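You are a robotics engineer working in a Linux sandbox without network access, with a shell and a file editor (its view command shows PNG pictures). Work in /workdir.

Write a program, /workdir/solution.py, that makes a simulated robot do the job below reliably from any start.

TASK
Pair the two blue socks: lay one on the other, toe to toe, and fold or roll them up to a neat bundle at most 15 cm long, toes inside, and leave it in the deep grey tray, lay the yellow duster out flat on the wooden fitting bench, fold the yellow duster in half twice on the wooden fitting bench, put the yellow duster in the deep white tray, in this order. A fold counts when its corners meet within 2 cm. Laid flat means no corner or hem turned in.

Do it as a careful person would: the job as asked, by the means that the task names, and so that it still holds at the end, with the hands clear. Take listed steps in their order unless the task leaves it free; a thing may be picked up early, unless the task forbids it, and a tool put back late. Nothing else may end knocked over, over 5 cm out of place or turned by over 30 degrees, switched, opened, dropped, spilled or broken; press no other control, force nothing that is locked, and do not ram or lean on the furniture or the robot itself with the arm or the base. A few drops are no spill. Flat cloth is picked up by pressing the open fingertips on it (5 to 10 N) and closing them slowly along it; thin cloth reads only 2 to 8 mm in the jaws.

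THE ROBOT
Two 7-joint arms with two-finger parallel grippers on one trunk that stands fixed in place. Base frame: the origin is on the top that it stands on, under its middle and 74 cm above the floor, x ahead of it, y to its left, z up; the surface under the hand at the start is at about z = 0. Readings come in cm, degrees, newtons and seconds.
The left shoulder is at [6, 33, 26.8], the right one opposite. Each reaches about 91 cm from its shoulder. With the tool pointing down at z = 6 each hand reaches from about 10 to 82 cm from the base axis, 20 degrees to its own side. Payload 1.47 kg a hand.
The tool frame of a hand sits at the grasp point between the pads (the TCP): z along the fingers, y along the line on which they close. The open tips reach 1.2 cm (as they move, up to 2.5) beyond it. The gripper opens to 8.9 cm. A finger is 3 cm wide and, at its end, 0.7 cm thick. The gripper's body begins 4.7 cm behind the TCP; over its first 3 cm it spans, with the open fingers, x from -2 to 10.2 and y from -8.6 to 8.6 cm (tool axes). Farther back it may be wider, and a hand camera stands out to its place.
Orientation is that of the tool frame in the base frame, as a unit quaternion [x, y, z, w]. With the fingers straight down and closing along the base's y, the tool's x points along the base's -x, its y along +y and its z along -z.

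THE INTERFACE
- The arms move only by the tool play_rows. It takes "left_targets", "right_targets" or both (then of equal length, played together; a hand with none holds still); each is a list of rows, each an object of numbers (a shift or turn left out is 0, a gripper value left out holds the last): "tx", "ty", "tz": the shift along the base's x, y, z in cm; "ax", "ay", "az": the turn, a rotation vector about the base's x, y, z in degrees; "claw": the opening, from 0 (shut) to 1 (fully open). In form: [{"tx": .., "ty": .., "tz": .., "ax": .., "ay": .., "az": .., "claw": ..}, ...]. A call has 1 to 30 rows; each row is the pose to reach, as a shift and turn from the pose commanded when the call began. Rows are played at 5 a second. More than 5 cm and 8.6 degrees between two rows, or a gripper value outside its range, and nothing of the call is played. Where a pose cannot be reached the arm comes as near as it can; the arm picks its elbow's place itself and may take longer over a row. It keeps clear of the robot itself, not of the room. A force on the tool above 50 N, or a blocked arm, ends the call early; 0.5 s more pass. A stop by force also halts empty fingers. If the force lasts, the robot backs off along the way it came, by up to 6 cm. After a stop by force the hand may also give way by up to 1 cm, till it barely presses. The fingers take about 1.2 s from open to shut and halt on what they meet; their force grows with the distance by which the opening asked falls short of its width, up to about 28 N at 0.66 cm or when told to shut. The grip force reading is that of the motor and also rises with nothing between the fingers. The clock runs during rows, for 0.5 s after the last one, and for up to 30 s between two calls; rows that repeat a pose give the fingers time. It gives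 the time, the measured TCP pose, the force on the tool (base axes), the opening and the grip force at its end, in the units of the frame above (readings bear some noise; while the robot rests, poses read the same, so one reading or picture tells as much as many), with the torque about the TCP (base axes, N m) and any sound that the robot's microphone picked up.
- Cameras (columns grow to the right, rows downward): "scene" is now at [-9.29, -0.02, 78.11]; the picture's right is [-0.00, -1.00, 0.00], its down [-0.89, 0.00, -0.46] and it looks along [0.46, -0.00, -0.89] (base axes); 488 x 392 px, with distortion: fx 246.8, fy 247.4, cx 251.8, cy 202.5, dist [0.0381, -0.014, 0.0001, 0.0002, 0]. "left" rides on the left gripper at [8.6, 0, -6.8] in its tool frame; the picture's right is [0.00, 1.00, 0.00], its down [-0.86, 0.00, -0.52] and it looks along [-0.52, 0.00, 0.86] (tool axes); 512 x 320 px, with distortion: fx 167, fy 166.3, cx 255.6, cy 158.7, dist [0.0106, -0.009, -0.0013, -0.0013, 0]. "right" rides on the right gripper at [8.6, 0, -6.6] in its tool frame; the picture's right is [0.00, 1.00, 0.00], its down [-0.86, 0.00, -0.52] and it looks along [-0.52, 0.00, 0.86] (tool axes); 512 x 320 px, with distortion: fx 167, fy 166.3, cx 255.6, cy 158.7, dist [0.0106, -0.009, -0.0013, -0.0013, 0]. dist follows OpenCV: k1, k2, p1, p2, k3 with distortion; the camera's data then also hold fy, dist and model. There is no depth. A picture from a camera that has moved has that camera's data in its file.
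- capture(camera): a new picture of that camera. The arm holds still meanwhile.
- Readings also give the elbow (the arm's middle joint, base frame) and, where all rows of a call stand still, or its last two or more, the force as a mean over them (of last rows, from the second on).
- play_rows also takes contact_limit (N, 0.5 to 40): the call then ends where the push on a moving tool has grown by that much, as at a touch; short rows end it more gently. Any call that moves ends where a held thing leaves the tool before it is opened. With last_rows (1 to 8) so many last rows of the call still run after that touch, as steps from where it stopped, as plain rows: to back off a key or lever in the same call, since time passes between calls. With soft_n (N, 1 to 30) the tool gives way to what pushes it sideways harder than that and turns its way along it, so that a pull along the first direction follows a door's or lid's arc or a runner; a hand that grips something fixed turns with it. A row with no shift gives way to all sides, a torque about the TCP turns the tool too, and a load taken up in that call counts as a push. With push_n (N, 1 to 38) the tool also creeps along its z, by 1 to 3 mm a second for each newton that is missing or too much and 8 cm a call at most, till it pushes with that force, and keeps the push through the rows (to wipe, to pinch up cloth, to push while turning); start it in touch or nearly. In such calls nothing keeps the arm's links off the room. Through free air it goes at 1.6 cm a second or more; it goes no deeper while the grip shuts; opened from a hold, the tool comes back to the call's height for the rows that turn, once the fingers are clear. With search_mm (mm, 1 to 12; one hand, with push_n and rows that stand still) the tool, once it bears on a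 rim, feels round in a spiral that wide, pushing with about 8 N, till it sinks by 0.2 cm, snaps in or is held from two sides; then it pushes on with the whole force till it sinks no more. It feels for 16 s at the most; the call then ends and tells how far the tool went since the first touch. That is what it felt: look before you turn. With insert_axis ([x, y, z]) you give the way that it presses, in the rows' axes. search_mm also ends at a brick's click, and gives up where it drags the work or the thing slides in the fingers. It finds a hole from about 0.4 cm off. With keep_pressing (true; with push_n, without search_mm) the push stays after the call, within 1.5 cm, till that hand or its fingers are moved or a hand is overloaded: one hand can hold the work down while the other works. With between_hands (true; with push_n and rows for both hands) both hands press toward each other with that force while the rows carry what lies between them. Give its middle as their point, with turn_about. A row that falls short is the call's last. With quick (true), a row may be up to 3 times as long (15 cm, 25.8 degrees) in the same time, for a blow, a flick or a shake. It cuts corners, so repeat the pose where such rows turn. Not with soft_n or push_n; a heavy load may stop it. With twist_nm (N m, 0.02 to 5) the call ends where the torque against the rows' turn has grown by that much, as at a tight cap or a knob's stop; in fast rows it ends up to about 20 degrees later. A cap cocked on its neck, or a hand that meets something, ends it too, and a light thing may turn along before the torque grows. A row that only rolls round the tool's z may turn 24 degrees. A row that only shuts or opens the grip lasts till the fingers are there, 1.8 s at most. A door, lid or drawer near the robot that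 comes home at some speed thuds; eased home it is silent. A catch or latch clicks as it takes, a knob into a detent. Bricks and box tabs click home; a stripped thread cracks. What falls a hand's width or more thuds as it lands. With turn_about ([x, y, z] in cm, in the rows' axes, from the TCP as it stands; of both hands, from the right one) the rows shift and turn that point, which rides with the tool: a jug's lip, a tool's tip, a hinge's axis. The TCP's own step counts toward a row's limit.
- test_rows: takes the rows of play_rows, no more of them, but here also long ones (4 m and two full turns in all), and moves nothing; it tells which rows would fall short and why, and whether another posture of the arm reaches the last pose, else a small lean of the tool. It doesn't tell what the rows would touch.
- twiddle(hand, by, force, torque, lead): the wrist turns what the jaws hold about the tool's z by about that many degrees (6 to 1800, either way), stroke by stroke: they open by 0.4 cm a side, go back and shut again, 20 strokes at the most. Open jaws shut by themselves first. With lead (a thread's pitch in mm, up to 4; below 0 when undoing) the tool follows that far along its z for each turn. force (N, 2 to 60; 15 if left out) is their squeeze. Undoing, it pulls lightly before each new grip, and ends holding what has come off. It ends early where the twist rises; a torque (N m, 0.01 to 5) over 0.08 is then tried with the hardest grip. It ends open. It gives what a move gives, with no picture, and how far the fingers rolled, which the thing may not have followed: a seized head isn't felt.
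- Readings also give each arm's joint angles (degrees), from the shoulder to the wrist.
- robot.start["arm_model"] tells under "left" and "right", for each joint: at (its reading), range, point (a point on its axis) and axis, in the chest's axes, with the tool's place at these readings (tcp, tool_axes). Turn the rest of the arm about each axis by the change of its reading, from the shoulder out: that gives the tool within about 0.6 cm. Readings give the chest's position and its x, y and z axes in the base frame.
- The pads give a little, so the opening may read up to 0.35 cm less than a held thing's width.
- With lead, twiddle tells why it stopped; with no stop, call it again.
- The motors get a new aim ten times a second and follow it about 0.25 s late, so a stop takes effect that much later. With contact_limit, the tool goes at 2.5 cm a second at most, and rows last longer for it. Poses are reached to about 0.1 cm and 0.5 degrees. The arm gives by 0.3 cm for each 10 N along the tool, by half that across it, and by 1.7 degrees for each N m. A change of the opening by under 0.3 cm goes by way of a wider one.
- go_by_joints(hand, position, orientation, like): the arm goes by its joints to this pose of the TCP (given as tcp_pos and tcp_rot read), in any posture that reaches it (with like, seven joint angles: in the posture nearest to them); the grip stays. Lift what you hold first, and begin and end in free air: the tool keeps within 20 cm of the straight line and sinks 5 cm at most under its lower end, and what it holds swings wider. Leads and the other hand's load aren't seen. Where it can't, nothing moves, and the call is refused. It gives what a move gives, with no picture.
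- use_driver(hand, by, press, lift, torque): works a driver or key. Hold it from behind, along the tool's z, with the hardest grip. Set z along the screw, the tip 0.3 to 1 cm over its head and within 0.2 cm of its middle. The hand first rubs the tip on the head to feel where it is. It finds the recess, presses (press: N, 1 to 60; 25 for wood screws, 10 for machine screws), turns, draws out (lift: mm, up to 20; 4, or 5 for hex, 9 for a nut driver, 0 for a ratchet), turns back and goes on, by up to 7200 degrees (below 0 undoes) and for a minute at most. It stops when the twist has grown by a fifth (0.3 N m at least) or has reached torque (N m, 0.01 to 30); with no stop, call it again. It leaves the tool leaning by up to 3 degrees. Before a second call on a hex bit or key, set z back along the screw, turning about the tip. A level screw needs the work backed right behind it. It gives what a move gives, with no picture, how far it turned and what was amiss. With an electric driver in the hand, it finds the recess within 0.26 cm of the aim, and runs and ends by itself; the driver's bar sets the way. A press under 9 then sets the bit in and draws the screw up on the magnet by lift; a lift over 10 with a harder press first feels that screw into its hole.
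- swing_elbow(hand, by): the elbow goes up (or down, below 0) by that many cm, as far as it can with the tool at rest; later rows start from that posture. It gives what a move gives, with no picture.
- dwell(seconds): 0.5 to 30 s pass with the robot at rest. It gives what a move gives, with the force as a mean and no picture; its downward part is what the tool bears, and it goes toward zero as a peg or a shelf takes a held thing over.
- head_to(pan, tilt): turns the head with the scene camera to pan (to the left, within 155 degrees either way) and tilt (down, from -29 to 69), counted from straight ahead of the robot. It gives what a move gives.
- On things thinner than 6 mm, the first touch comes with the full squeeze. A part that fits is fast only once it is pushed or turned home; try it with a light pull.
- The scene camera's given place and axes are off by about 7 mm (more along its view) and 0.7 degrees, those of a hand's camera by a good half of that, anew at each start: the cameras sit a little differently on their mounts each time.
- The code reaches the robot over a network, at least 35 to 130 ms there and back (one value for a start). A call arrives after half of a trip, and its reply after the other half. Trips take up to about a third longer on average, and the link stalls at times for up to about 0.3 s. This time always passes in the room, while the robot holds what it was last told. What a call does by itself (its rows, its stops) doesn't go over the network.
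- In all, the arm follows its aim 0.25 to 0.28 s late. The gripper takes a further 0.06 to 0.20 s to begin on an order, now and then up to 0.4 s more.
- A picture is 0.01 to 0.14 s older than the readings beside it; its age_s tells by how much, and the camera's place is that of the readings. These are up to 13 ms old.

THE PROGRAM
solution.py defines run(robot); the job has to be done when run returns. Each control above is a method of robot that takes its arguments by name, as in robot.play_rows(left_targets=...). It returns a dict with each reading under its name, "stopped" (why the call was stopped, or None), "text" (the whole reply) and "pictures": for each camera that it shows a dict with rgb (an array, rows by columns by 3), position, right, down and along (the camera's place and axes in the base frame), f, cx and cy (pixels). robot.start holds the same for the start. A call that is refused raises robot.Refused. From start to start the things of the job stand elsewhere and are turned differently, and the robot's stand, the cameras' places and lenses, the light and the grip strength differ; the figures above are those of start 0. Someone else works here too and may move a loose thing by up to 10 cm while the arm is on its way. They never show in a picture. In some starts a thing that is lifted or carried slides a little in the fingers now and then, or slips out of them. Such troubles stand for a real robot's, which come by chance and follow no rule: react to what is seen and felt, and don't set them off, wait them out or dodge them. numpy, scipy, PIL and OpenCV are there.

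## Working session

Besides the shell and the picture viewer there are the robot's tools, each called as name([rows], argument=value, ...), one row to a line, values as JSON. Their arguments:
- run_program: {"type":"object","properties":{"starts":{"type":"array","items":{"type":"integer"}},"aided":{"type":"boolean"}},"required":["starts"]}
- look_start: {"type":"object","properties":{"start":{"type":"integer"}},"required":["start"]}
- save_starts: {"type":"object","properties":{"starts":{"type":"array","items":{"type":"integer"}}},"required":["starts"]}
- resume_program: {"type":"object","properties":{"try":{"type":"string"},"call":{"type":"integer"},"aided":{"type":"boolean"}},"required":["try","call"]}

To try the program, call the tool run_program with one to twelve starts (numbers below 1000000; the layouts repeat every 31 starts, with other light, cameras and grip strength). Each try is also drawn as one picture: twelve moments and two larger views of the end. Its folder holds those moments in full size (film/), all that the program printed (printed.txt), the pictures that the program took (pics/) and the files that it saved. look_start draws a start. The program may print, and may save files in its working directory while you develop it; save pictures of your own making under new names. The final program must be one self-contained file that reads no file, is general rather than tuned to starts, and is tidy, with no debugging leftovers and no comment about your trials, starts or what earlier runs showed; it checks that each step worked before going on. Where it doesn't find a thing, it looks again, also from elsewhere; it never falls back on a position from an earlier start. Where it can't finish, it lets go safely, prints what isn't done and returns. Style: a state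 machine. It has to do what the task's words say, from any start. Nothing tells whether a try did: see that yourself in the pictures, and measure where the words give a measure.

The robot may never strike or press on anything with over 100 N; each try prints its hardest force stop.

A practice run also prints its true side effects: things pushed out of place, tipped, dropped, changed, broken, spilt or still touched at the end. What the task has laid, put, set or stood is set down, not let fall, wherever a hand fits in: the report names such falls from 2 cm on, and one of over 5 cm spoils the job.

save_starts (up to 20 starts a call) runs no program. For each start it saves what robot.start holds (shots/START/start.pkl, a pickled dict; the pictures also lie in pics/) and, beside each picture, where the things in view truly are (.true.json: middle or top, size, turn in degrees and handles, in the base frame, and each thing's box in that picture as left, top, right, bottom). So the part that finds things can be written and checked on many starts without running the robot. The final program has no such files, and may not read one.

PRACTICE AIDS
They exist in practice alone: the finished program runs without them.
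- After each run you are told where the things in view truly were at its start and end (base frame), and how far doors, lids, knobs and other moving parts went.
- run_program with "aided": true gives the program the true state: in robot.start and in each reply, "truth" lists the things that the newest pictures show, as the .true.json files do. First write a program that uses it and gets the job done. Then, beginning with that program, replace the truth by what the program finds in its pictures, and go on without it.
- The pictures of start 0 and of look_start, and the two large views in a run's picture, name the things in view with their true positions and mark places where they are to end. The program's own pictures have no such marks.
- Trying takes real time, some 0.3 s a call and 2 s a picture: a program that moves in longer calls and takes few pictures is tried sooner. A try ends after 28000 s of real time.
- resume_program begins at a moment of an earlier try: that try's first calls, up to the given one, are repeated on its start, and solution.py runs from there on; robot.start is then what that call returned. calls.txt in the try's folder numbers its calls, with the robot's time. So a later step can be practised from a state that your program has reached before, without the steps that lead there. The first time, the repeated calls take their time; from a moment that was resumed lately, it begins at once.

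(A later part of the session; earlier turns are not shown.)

```bash
cd /workdir && cat src/d_plans.py src/z_run.py
```

```text
# --------------------------------------------------------------------------------------------
# Plans for the duster
# --------------------------------------------------------------------------------------------

SIDE = 30.0                 # room to allow for the laid-out duster
RUN_UP = 5.0                # how far its hem is dragged when it is laid
HANG = 30.0                 # height at which it is held up
CRUMPLED = 330.0            # while it covers less than this, its outline tells little
CORNER_JAWS = 4.0           # opening for a pinch at a corner
SIDE_IN = 1.2               # how far from the hem beside it a corner is pinched
SKEW = 1.15                 # by which the first fold is laid askew, since the outer layer needs more length in the second
SPRING_BACK = 0.7           # by which the first fold falls short when its crease runs along the duster's longer side
TWIST = 0.35                # by which the hand on the side that it is laid toward goes further, and the other less far
SWERVE = {True: np.array([-0.35, 0.8]), False: np.array([0.0, 0.1])}    # aim of the second fold, onward and toward the hems,
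                                                                        # by whether its crease runs along the longer side
SCOOP_ROOM = 5.2            # how far a hem has to be from a tray to be taken
RIM_ROOM = 0.5              # how far the gripper is to stay from a tray's walls


@dataclass
class Flap:
    """How layers of cloth are taken by their edge and let go again."""
    bite: float             # from the edge to the finger that presses on them
    top: float              # the most that they may stand over the bench
    press: float            # how far they are pressed down
    thickness: float        # in the shut jaws
    short: float = 0.0      # how far short of the edge's place the jaws stop
    height: float = 2.0     # of the fingertips when they let go
    lean: float = 0.0       # of the fingers then, back toward the crease
    jaws: float = 4.0       # the opening that lets go
    sink: float = 0.3       # by which the finger outside them is lower than the place where they were felt
    overhang: float = 0.5   # how far outside them it starts
    limp: bool = False      # whether their ends hang loose when they are lifted

    @property
    def opening(self):
        return self.bite + self.overhang

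    def hanging(self, length):
        """How far something of a length hangs down from the jaws."""
        return length - self.bite + 1.0

    def grip(self, hand, edge, inward, side):
        return unwound(hand, Pose(edge + inward * (self.bite - self.overhang) / 2, 0.0, heading(inward) + side))


FLAT = Flap(bite=4.5, top=1.0, press=0.3, thickness=0.6, short=4.25, height=1.8, jaws=4.5, overhang=0.8)
HALVED = Flap(bite=6.5, top=1.5, press=0.45, thickness=1.1, short=7.3, height=2.4, overhang=1.3)
QUARTERED = Flap(bite=5.5, top=3.6, press=0.4, thickness=1.4, height=2.4, jaws=5.0, sink=0.2, overhang=1.5, limp=True)
TOES = Flap(bite=4.0, top=1.8, press=0.3, thickness=0.6, short=4.0, height=2.0, lean=30.0)
HEELS = Flap(bite=5.5, top=3.0, press=0.35, thickness=1.0, short=3.5, height=3.0, lean=20.0, sink=0.35)
BUNDLE = Flap(bite=8.0, top=4.0, press=0.5, thickness=1.8, height=2.2, sink=0.5)


def corner_grip(corner, toward, turn_side):
    """The pinch at a corner that closes across the hem which leads most nearly toward a heading."""
    hem = max((turned(corner.inward, a) for a in (-45, 45)), key=lambda leg: leg @ toward)
    close = np.sqrt(2) * corner.inward - hem
    return Pose(corner.xy + close * (CORNER_JAWS / 2 - 0.5) + hem * SIDE_IN, 0.0, heading(hem * turn_side))


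def path_score(room, hand, grip, path):
    """How well one arm can pinch and then follow a path: zero at best."""
    return 3 * min(room.margin(hand, grip, alone=True) - 1.0, 0.0) + room.ease_of({hand: grip}, {hand: path})


def upright_margin(room, hand, xy, axis):
    """The margin for pinching at points with the camera one way or the other along an axis."""
    return np.max([room.margin(hand, unwound(hand, Pose(xy, 0.0, heading(axis * side)))) for side in (-1, 1)], axis=0)


def carry_margin(room, hand, xy, z, axis):
    """The same for carrying, where the hand may lean at a small cost."""
    leans = [room.leaning(hand, unwound(hand, Pose(xy, z, heading(axis * side)))) for side in (-1, 1)]
    return np.max([np.minimum(margin, 1.0) - norm(lean) / 60 for lean, margin in leans], axis=0)


def pair_score(room, stages):
    """How well both arms can take the poses of a two-handed move. The first poses are pinches."""
    scores = []
    for number, poses in enumerate(stages):
        if number == 0:
            scores += [3 * np.minimum(room.margin(hand, pose), 1.0) - 3 for hand, pose in poses.items()]
        else:
            leans = {hand: room.leaning(hand, pose) for hand, pose in poses.items()}
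            scores += [3 * np.minimum(margin, 0.0) - norm(lean) / 30 for lean, margin in leans.values()]
            poses = {hand: replace(pose, lean=leans[hand][0]) for hand, pose in poses.items()}
        scores.append(np.minimum(room.apart(poses) - 3.0, 0.0))
    return np.min(np.broadcast_arrays(*scores), axis=0)


class Sites:
    """Places where both hands can lay the duster out and fold it, with a score for each."""

    def __init__(self, room, keep=500):
        x, y, angle = (v.ravel() for v in np.meshgrid(np.arange(10.0, 75.0, 2.0), np.arange(-45.0, 60.0, 2.0), np.arange(0.0, 360.0, 7.5)))
        centre, ahead = np.stack([x, y], -1), unit(angle)
        across = left_of(ahead) * np.sign(ahead[:, :1])
        use = (across[:, 1] > 0.45) & (room.free(centre) > SIDE / 2)
        centre, ahead, across = centre[use], ahead[use], across[use]
        rim = [(a, b) for a in np.linspace(-SIDE / 2 - RUN_UP / 2, SIDE / 2, 7) for b in np.linspace(-SIDE / 2, SIDE / 2, 7)]
        clear = np.min([room.free(centre + ahead * a + across * b) for a, b in rim], axis=0)
        use = clear > 1.0
        centre, ahead, across, clear = centre[use], ahead[use], across[use], clear[use]

        def both(margin, along, *z):
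            return np.min([margin(room, hand, centre + ahead * along + across * SIGN[hand] * (SIDE / 2 - SIDE_IN), *z, across)
                           for hand in HANDS], axis=0)

        def scoop_room(end):
            first, second = ([room.off_trays(centre + (ahead * along + across * side) * SIDE / 2) for side in (-aside, aside)]
                             for along, aside in ((end, 0.9), (-end / 2, 1.0)))
            return np.minimum(np.min(first, axis=0), np.max(second, axis=0)) - SCOOP_ROOM

        pinch = [both(upright_margin, end * (SIDE / 2 - 1.5)) for end in (1, -1)]
        reach = [both(carry_margin, end * (SIDE / 2 - 2.0), 1.0) for end in (1, -1)]
        lay = np.minimum(both(carry_margin, -SIDE / 2 - RUN_UP, HANG), reach[0])
        fold = np.maximum(np.min([pinch[0], reach[1], scoop_room(1)], axis=0), np.min([pinch[1], reach[0], scoop_room(-1)], axis=0))
        score = (3 * lay + 3 * np.minimum(fold, 1.0) + np.clip(pinch, -3.0, 2.5).sum(axis=0) / 2
                 + 0.7 * np.minimum(clear, 6.0) + 2 * across[:, 1])
        best = np.concatenate([np.nonzero(way)[0][np.argsort(-score[way])[:keep // 2]] for way in (ahead[:, 0] > 0, ahead[:, 0] <= 0)])
        self.centre, self.ahead, self.across = centre[best], ahead[best], across[best]
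        self.score = score[best] - score.max(initial=-np.inf)


@dataclass
class Spread:
    """How to take the duster by two corners and lay it out."""
    grips: dict
    turns: dict
    centre: np.ndarray
    ahead: np.ndarray
    across: np.ndarray
    height: float = HANG    # at which it is carried there

    def held(self, along, z, gap):
        return {hand: Pose(self.centre + self.ahead * along + self.across * SIGN[hand] * gap / 2, z, self.turns[hand]) for hand in HANDS}

    def hanging(self, gap):
        return self.held(-SIDE / 2 - RUN_UP, HANG, gap)

    def carry(self, grips):
        """The paths from the pinches to where the duster hangs."""
        hem = grips["left"].xy - grips["right"].xy
        gap, swing = norm(hem) - 1.0, wrap(heading(self.across) - heading(hem))
        hang, paths = self.hanging(gap), {hand: [] for hand in HANDS}
        for share, z in ((0.0, 3.0), (0.4, min(self.height, HANG - 5.0)), (0.7, self.height), (1.0, self.height), (1.0, HANG)):
            poses = {hand: grips[hand].toward(hang[hand], share) for hand in HANDS}
            middle = (poses["left"].xy + poses["right"].xy) / 2
            for hand in HANDS:
                paths[hand].append(Pose(middle + unit(heading(hem) + share * swing) * SIGN[hand] * gap / 2, z, poses[hand].turn))
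        return paths

    def lay(self, gap):
        """The paths that trail the hanging duster onto the bench."""
        start, end = -SIDE / 2 - RUN_UP, SIDE / 2 - 1.5
        steps = ((start + 3.0, HANG - 4.5), (end - 17.0, 17.0), (end - 3.0, 3.5), (end, 0.9))
        return {hand: [self.held(along, z, gap)[hand] for along, z in steps] for hand in HANDS}

    def ease(self, room):
        carry, lay, taut = self.carry(self.grips), self.lay(SIDE - 3.0), self.hanging(SIDE - 1.0)
        return room.ease_of(self.grips, {hand: [*carry[hand], taut[hand], *lay[hand]] for hand in HANDS}) - (HANG - self.height) / 10


def spreads(room, sites, corners, body, trust):
    """The most promising ways to lay the duster out by the corner for each hand, each as its rough score, the
    part of it that does not depend on the arms' reach, and the plan. body is the side on which most of it lies."""
    hem = direction(corners["left"].xy - corners["right"].xy)
    swing = wrap(heading(sites.across) - heading(hem))
    flipped = body * cross(sites.across, sites.ahead) > 0
    for sides in ((-1, -1), (1, -1), (1, 1), (-1, 1)):
        grips = {hand: unwound(hand, corner_grip(corners[hand], -SIGN[hand] * hem, side)) for hand, side in zip(HANDS, sides)}
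        pinch = pair_score(room, [grips])
        if pinch < -4 or min(room.off_rims(grip, CORNER_JAWS) for grip in grips.values()) < 0:
            continue
        turns = {hand: wrap(heading(sites.across), grips[hand].turn + swing, 180.0) for hand in HANDS}
        ways = Spread(grips, turns, sites.centre, sites.ahead, sites.across)
        hang = ways.hanging(norm(grips["left"].xy - grips["right"].xy) - 1.0)
        halfway = {hand: replace(grips[hand].toward(hang[hand], 0.4), z=CLEAR) for hand in HANDS}
        merit = pinch + sites.score + trust - 4.0 * flipped - np.abs(swing) / 90 - norm(hang["left"].xy - grips["left"].xy) / 60
        score = merit + 2 * pair_score(room, [grips, halfway, hang, ways.held(SIDE / 2 - 1.5, 1.0, SIDE - 2 * SIDE_IN)])
        for i in np.argsort(-score)[:4]:
            yield score[i], merit[i], Spread(grips, {hand: turns[hand][i] for hand in HANDS}, sites.centre[i], sites.ahead[i], sites.across[i])


def plan_spread(room, sites, shape, corners, doubtful):
    """The best way to lay the duster out by two corners; None if there is none. At best they are two of its own
    that share a hem, but one of its own with any other opens it further. Corners near the doubtful points have been tried."""
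    ways = []
    for left, right in permutations(corners, 2):
        hem, qualities = left.xy - right.xy, (left.quality(), right.quality())
        body = np.sign(cross(hem, shape.centre - left.xy))
        beyond = np.max(-body * cross(direction(hem), shape.outline - left.xy))
        fit = min(qualities) > 0.2 or max(qualities) > 0.4 and shape.area > CRUMPLED
        if fit and 19 < norm(hem) < 33 and direction(hem)[1] > 0.1 and beyond < 7.0:
            runs = (left.legs[1], right.legs[0]) if body < 0 else (left.legs[0], right.legs[1])
            trust = (8 * np.prod(qualities) + 3 * max(qualities) + 3 * min(min(runs) / norm(hem), 1.0) - max(beyond - 2.0, 0.0)
                     - 2 * sum(norm(corner.xy - xy) < 4.0 for corner in (left, right) for xy in doubtful))
            ways += spreads(room, sites, {"left": left, "right": right}, body, trust)
    plans = []
    for _, merit, plan in sorted(ways, key=lambda way: -way[0])[:8]:
        for height in (HANG, 22.0, 15.0):
            ease = replace(plan, height=height).ease(room)
            if ease > -3.5 and merit > -9.0:
                plans.append((merit + 2 * ease, replace(plan, height=height)))
                break
    return best(plans)[1] if plans else None


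def fold_path(grip, goal, end_height, end_lean=0.0):
    """The arc along which a pinched hem is carried over to a goal."""
    way = goal - grip.xy
    return [Pose(grip.xy + way * share, max(rise * norm(way), end_height + lift), grip.turn,
                 grip.lean * (1 - share) - direction(way) * end_lean * share)
            for share, rise, lift in ((0.03, 0.0, 1.5), (0.25, 0.28, 0.0), (0.5, 0.38, 0.0), (0.75, 0.28, 0.0), (0.95, 0.0, 2.0), (1.0, 0.0, 0.0))]


@dataclass
class Halving:
    """How both hands carry a hem over, and which way the second fold is to go after that."""
    over: np.ndarray
    second: np.ndarray
    grips: dict
    goals: dict
    targets: dict           # the corners on which the hem is to land
    half: Box


def plan_halving(room, corners):
    """The best way to make the first fold, with its score."""
    plans = []
    for i, order in product(range(4), (1, -1)):
        sources = dict(zip(HANDS, (corners[i].xy, corners[(i + 1) % 4].xy)[::order]))
        targets = dict(zip(HANDS, (corners[i - 1].xy, corners[(i + 2) % 4].xy)[::order]))
        hem, way = sources["left"] - sources["right"], sum(targets[hand] - sources[hand] for hand in HANDS) / 2
        over, inside = direction(way), {hand: -SIGN[hand] * direction(hem) * SIDE_IN for hand in HANDS}
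        if direction(hem)[1] < 0.2:
            continue
        half = Box(sum(targets.values()) / 2 - way / 4, heading(hem), np.array([norm(hem), norm(way) / 2]))
        onward, second = best((plan_flap(room, HALVED, half.centre - along / 2, direction(along), half.centre + along / 2)[0], direction(along))
                              for along in (hem, -hem))
        short = FLAT.short - SPRING_BACK * (norm(hem) > norm(way))
        goals = {hand: targets[hand] + inside[hand] - over * (short + TWIST * np.sign(inside[hand] @ second)) + second * SKEW for hand in HANDS}
        for sides in product((-90, 90), repeat=2):
            grips = {hand: FLAT.grip(hand, sources[hand] + inside[hand], over, side) for hand, side in zip(HANDS, sides)}
            paths = {hand: fold_path(grips[hand], goals[hand], FLAT.height) for hand in HANDS}
            rims = min(room.off_rims(grip, FLAT.opening) for grip in grips.values())
            score = pair_score(room, [grips] + [{hand: paths[hand][k] for hand in HANDS} for k in (2, -1)])
            plans.append((score + onward + 10 * min(rims - RIM_ROOM, 0.0), Halving(over, second, grips, goals, targets, half)))
    return best(plans)


def plan_flap(room, flap, edge, inward, place):
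    """The best way to carry an edge over to a place: its score, the hand, the grip and the goal."""
    plans, goal = [], place - direction(place - edge) * flap.short
    for hand, side in product(HANDS, (-90, 90)):
        grip = flap.grip(hand, edge, inward, side)
        rims = room.off_rims(replace(grip, lean=inward * 8.0), flap.opening)
        score = path_score(room, hand, grip, fold_path(grip, goal, flap.height, flap.lean)) + 10 * min(rims - RIM_ROOM, 0.0)
        plans.append((score - abs(grip.roll(hand)) / 300, hand, grip, goal))
    return best(plans)


def plan_drag(room, corner):
    """The best way to pull the duster along by a corner, so that it opens and comes to lie where
    both hands reach it: its score, the hand, the pinch and the pose at which the pull ends."""
    ends = Grid((40.0, 10.0), 48.0, 4.0).points.reshape(-1, 2)
    ends = ends[(room.free(ends) > 5.0) & (norm(ends - corner.xy) > 20.0)]
    length, way = norm(ends - corner.xy), direction(ends - corner.xy)
    leftward = way[:, 1:] > 0
    tails = (ends - 24.0 * way + aside * left_of(way) for aside in (-14.0, 0.0, 14.0))
    reach = np.mean([np.min([upright_margin(room, "left", np.where(leftward, ends, tail), way),
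                             upright_margin(room, "right", np.where(leftward, tail, ends), way), np.full(len(ends), 3.0)], axis=0)
                     for tail in tails], axis=0)
    lying = np.min([room.free(ends - way * back) - width for back, width in ((0, 6), (8, 10), (16, 14), (24, 14))], axis=0)
    passing = np.min([room.off_obstacles(ends - way * length[:, None] * share) for share in np.linspace(0, 0.8, 9)], axis=0)
    score = (1.5 * reach + 0.6 * np.minimum(lying, 0.0) + 0.3 * np.minimum(passing - 12.0, 0.0)
             - 1.5 * (way @ corner.inward) + 2 * np.abs(way[:, 1]) - np.abs(length - 38.0) / 12)
    plans = []
    for hand in HANDS:
        for leg, side in ((45, 1), (45, -1), (-45, 1), (-45, -1)):
            grip = unwound(hand, corner_grip(corner, turned(corner.inward, leg), side))
            end = Pose(ends, 1.0, grip.turn + wrap(heading(-way) - heading(corner.inward)))
            margins = [room.leaning(hand, replace(end, z=z), alone=True)[1] for z in (1.0, CLEAR)]
            total = score + 8 * (min(room.margin(hand, grip, alone=True), room.off_rims(grip, CORNER_JAWS), 0.5) + np.minimum(np.min(margins, axis=0), 0.5))
            plans.append((total.max() - abs(grip.roll(hand)) / 300, hand, grip, end.at(total.argmax())))
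    return best(plans)


# --------------------------------------------------------------------------------------------
# Plans for the socks and the trays
# --------------------------------------------------------------------------------------------

TOE_GRIP = (3.9, 2.7)       # back from the toe and toward the sole: the sock hangs straight from there
TOE_JAWS = 3.0
TOE_SHRINK = 0.6            # by which the pinch leaves a toe shorter
TOES_SHORT = 6.0            # how far short of the cuffs the toes are laid
TOES_ASIDE = 2.0            # and how far toward the heels' side


def hanging_path(grip, rise, place, lay):
    """Peels a sock off the bench along one heading, and lays it down along another with its held end at a place."""
    up = [(1, 4, 5), (9, 12, 15), (22, 25, 30), (32, 37, 45)]
    down = [(35, 37, 45), (35, 35.5, 45), (20, 21.5, 35), (7, 8.5, 25), (0, 1.2, 20)]
    return [Pose(start.xy + unit(way) * along, z, start.turn, unit(way) * lean)
            for start, way, steps in ((grip, rise, up), (place, lay, down)) for along, z, lean in steps]


@dataclass
class Stack:
    """How one hand lays the upper sock on the lower."""
    hand: str
    grip: Pose
    upper: Sock
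    lower: Sock

    def path(self, grip):
        upper, lower = self.upper, self.lower
        place = Pose(lower.on_foot(*TOE_GRIP) + lower.foot * TOE_SHRINK, 0.0, grip.turn + wrap(heading(lower.chord) - heading(upper.chord)))
        return hanging_path(grip, heading(upper.chord), place, heading(lower.chord))

    def cramped(self, room):
        """The socks whose toes lie too near a tray, each with the hand's lean there and the other sock."""
        ends = ((self.lower, 20.0, self.upper), (self.upper, 0.0, self.lower))
        return [(sock, lean, other) for sock, lean, other in ends if toe_room(room, sock, lean) < RIM_ROOM]


def plan_stack(room, socks):
    """The best way to lay one sock on the other."""
    plans = []
    for hand, side, (upper, lower) in product(HANDS, (-90, 90), (socks, socks[::-1])):
        plan = Stack(hand, unwound(hand, Pose(upper.on_foot(*TOE_GRIP), 0.0, heading(upper.chord) + side)), upper, lower)
        score = path_score(room, hand, plan.grip, plan.path(plan.grip)) + min(room.free(lower.shape.outline).min(), 6.0) / 2
        plans.append((score - abs(plan.grip.roll(hand)) / 300, plan))
    return best(plans)[1]


def plan_lay_out(room, end, inward, sock):
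    """The best way to take a sock by an end and lay it out where it lay before: the hand, the pinch and the path."""
    plans = []
    for hand, side in product(HANDS, (-90, 90)):
        grip = unwound(hand, Pose(end + inward * 2.5, 0.0, heading(inward) + side))
        place = Pose(sock.on_foot(*TOE_GRIP), 0.0, grip.turn + wrap(heading(sock.chord) - heading(inward)))
        path = hanging_path(grip, heading(inward), place, heading(sock.chord))
        plans.append((path_score(room, hand, grip, path) + 10 * min(room.off_rims(grip, TOE_JAWS), 0.0), hand, grip, path))
    return best(plans)[1:]


def toe_room(room, sock, lean, shift=np.zeros(2)):
    """How far the gripper is from the trays when it holds a sock's toe on the bench."""
    return room.off_rims(Pose(sock.on_foot(*TOE_GRIP) + shift, 0.0, heading(sock.chord) + 90, sock.chord * lean), TOE_JAWS)


def plan_draw(room, sock, lean, other):
    """The best way to draw a sock along by its cuff till its toe has room: the hand, the pinch and the shift."""
    shifts = (np.arange(2.0, 12.0)[:, None, None] * unit(heading(sock.chord) + np.arange(-30.0, 31.0, 5.0))).reshape(-1, 2)
    outlines = sock.shape.outline[::5] + shifts[:, None]
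    score = (5 * np.minimum(toe_room(room, sock, lean, shifts - 0.5 * direction(shifts)), RIM_ROOM + 0.2) - norm(shifts) / 5
             + np.minimum(room.free(outlines).min(axis=1), 0.5) - np.abs(cross(sock.chord, shifts)) / 3
             + 2 * np.minimum(other.shape.distance(outlines).min(axis=1), 0.8))
    plans = []
    for hand in HANDS:
        xy = sock.cuff - sock.leg * 2.5
        grip = room.within_reach(hand, Pose(xy, 0.0, heading(xy - SHOULDER[hand][:2])))
        total = score + 3 * np.minimum(room.leaning(hand, grip.shifted(shifts, 1.0), alone=True)[1], 0.0) + path_score(room, hand, grip, [grip])
        plans.append((total.max(), hand, grip, shifts[total.argmax()]))
    return best(plans)[1:]


def lay_path(place, inward, hanging, limp):
    """Lowers what hangs from the jaws and draws it back, so that it comes to lie along inward from a place in a tray.
    Limp layers would buckle if their ends met the floor, so they are trailed in over the tray's rim."""
    if limp:
        steps = ((hanging + 5.5, hanging + 1.8), (hanging + 0.3, hanging - 0.5), (hanging - 3.7, 8.0), (3.2, 6.0))
    else:
        steps = ((hanging - 1.0, max(hanging + 2.5, 10.0)), (hanging - 1.0, hanging + 1.1), (max(hanging - 4.0, 0.4 * hanging), hanging - 0.5))
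    return [*(replace(place, xy=place.xy + inward * ahead, z=z) for ahead, z in steps), place]


def plan_place(room, hand, tray, flap, size, side):
    """The best way to lay something that is held by an edge square in a tray: its score, the pose
    at which it is let go, and the way that it lies from there. size is its length and width."""
    slack = np.maximum((TRAY_SIDE - size) / 2 - 1.5, 0.0)
    along, across, angle, tilt = (v.ravel() for v in np.meshgrid(*(np.linspace(-1, 1, 5) * most for most in slack),
                                                                 tray.angle + np.arange(4) * 90.0, np.arange(-20.0, 21.0, 5.0)))
    inward, turn = unit(angle), angle + side
    xy = tray.centre + inward * (along + flap.bite - (size[0] + flap.thickness) / 2)[:, None] + left_of(inward) * across[:, None]
    poses = unwound(hand, Pose(xy, flap.height, turn, unit(turn) * tilt[:, None]))
    *way_in, _ = lay_path(poses, inward, flap.hanging(size[0]), flap.limp)
    margin = np.min([room.margin(hand, pose, alone=True) for pose in (*way_in, poses, replace(poses, z=CLEAR))], axis=0)
    rims = room.off_rims(poses.shifted(-inward * (flap.jaws - flap.thickness) / 2), flap.jaws)
    score = (3 * np.minimum(margin - 0.5, 0.0) + 5 * np.minimum(rims - RIM_ROOM, 0.0) - np.abs(tilt) / 10 - np.hypot(along + 0.8, across) / 3
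             - np.abs(poses.roll(hand)) / 300)
    return score.max(), poses.at(score.argmax()), inward[score.argmax()]


def plan_stow(room, flap, edge, inward, size, tray):
    """The best way to take something by an edge to a tray: its score, the hand, the grip and the camera's side."""
    plans = []
    for hand, side in product(HANDS, (-90, 90)):
        grip = flap.grip(hand, edge, inward, side)
        rims = room.off_rims(replace(grip, lean=inward * 12.0), flap.opening)
        score = (path_score(room, hand, grip, [grip.shifted(up=CLEAR)]) + 10 * min(rims - RIM_ROOM, 0.0)
                 + plan_place(room, hand, tray, flap, size, side)[0])
        plans.append((score - abs(grip.roll(hand)) / 300, hand, grip, side))
    return best(plans)


def plan_rest(room, hand, near, z):
    """The pose at a height over the clear place near a point on which a hand can best set cloth down."""
    xy = Grid(near, 60.0, 3.0).points.reshape(-1, 2)
    poses = Pose(xy, 1.0, heading(xy - SHOULDER[hand][:2]))
    margin = np.minimum(room.margin(hand, poses, alone=True), room.leaning(hand, replace(poses, z=z), alone=True)[1])
    return replace(poses.at(np.argmax(np.minimum(room.free(xy), 14.0) + 5 * np.minimum(margin, 0.5) - norm(xy - near) / 10)), z=z)


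def run(robot):
    job = Job(robot)
    state, attempts, setbacks = job.survey, Counter(), []
    while state:
        name = state.__name__
        attempts[name] += 1
        if attempts[name] > ATTEMPTS.get(name, np.inf) or len(setbacks) > SETBACKS:
            print(f"Giving up at {name}." + (f" Last setback: {setbacks[-1]}." if setbacks else ""))
            break
        try:
            state = state()
            job.arms.leeway = 0.0
        except (Setback, ValueError) as setback:
            setbacks.append(setback)
            if isinstance(setback, NoWay) and state == job.inspection:
                job.arms.leeway = min(job.arms.leeway + 1.0, 3.0)
            job.put_down()
            state = job.inspection
    undone = [*STEPS[job.done:], *dict.fromkeys(job.flaws)]
    print("Not done: " + "; ".join(undone) + "." if undone else "The job is done.")
```

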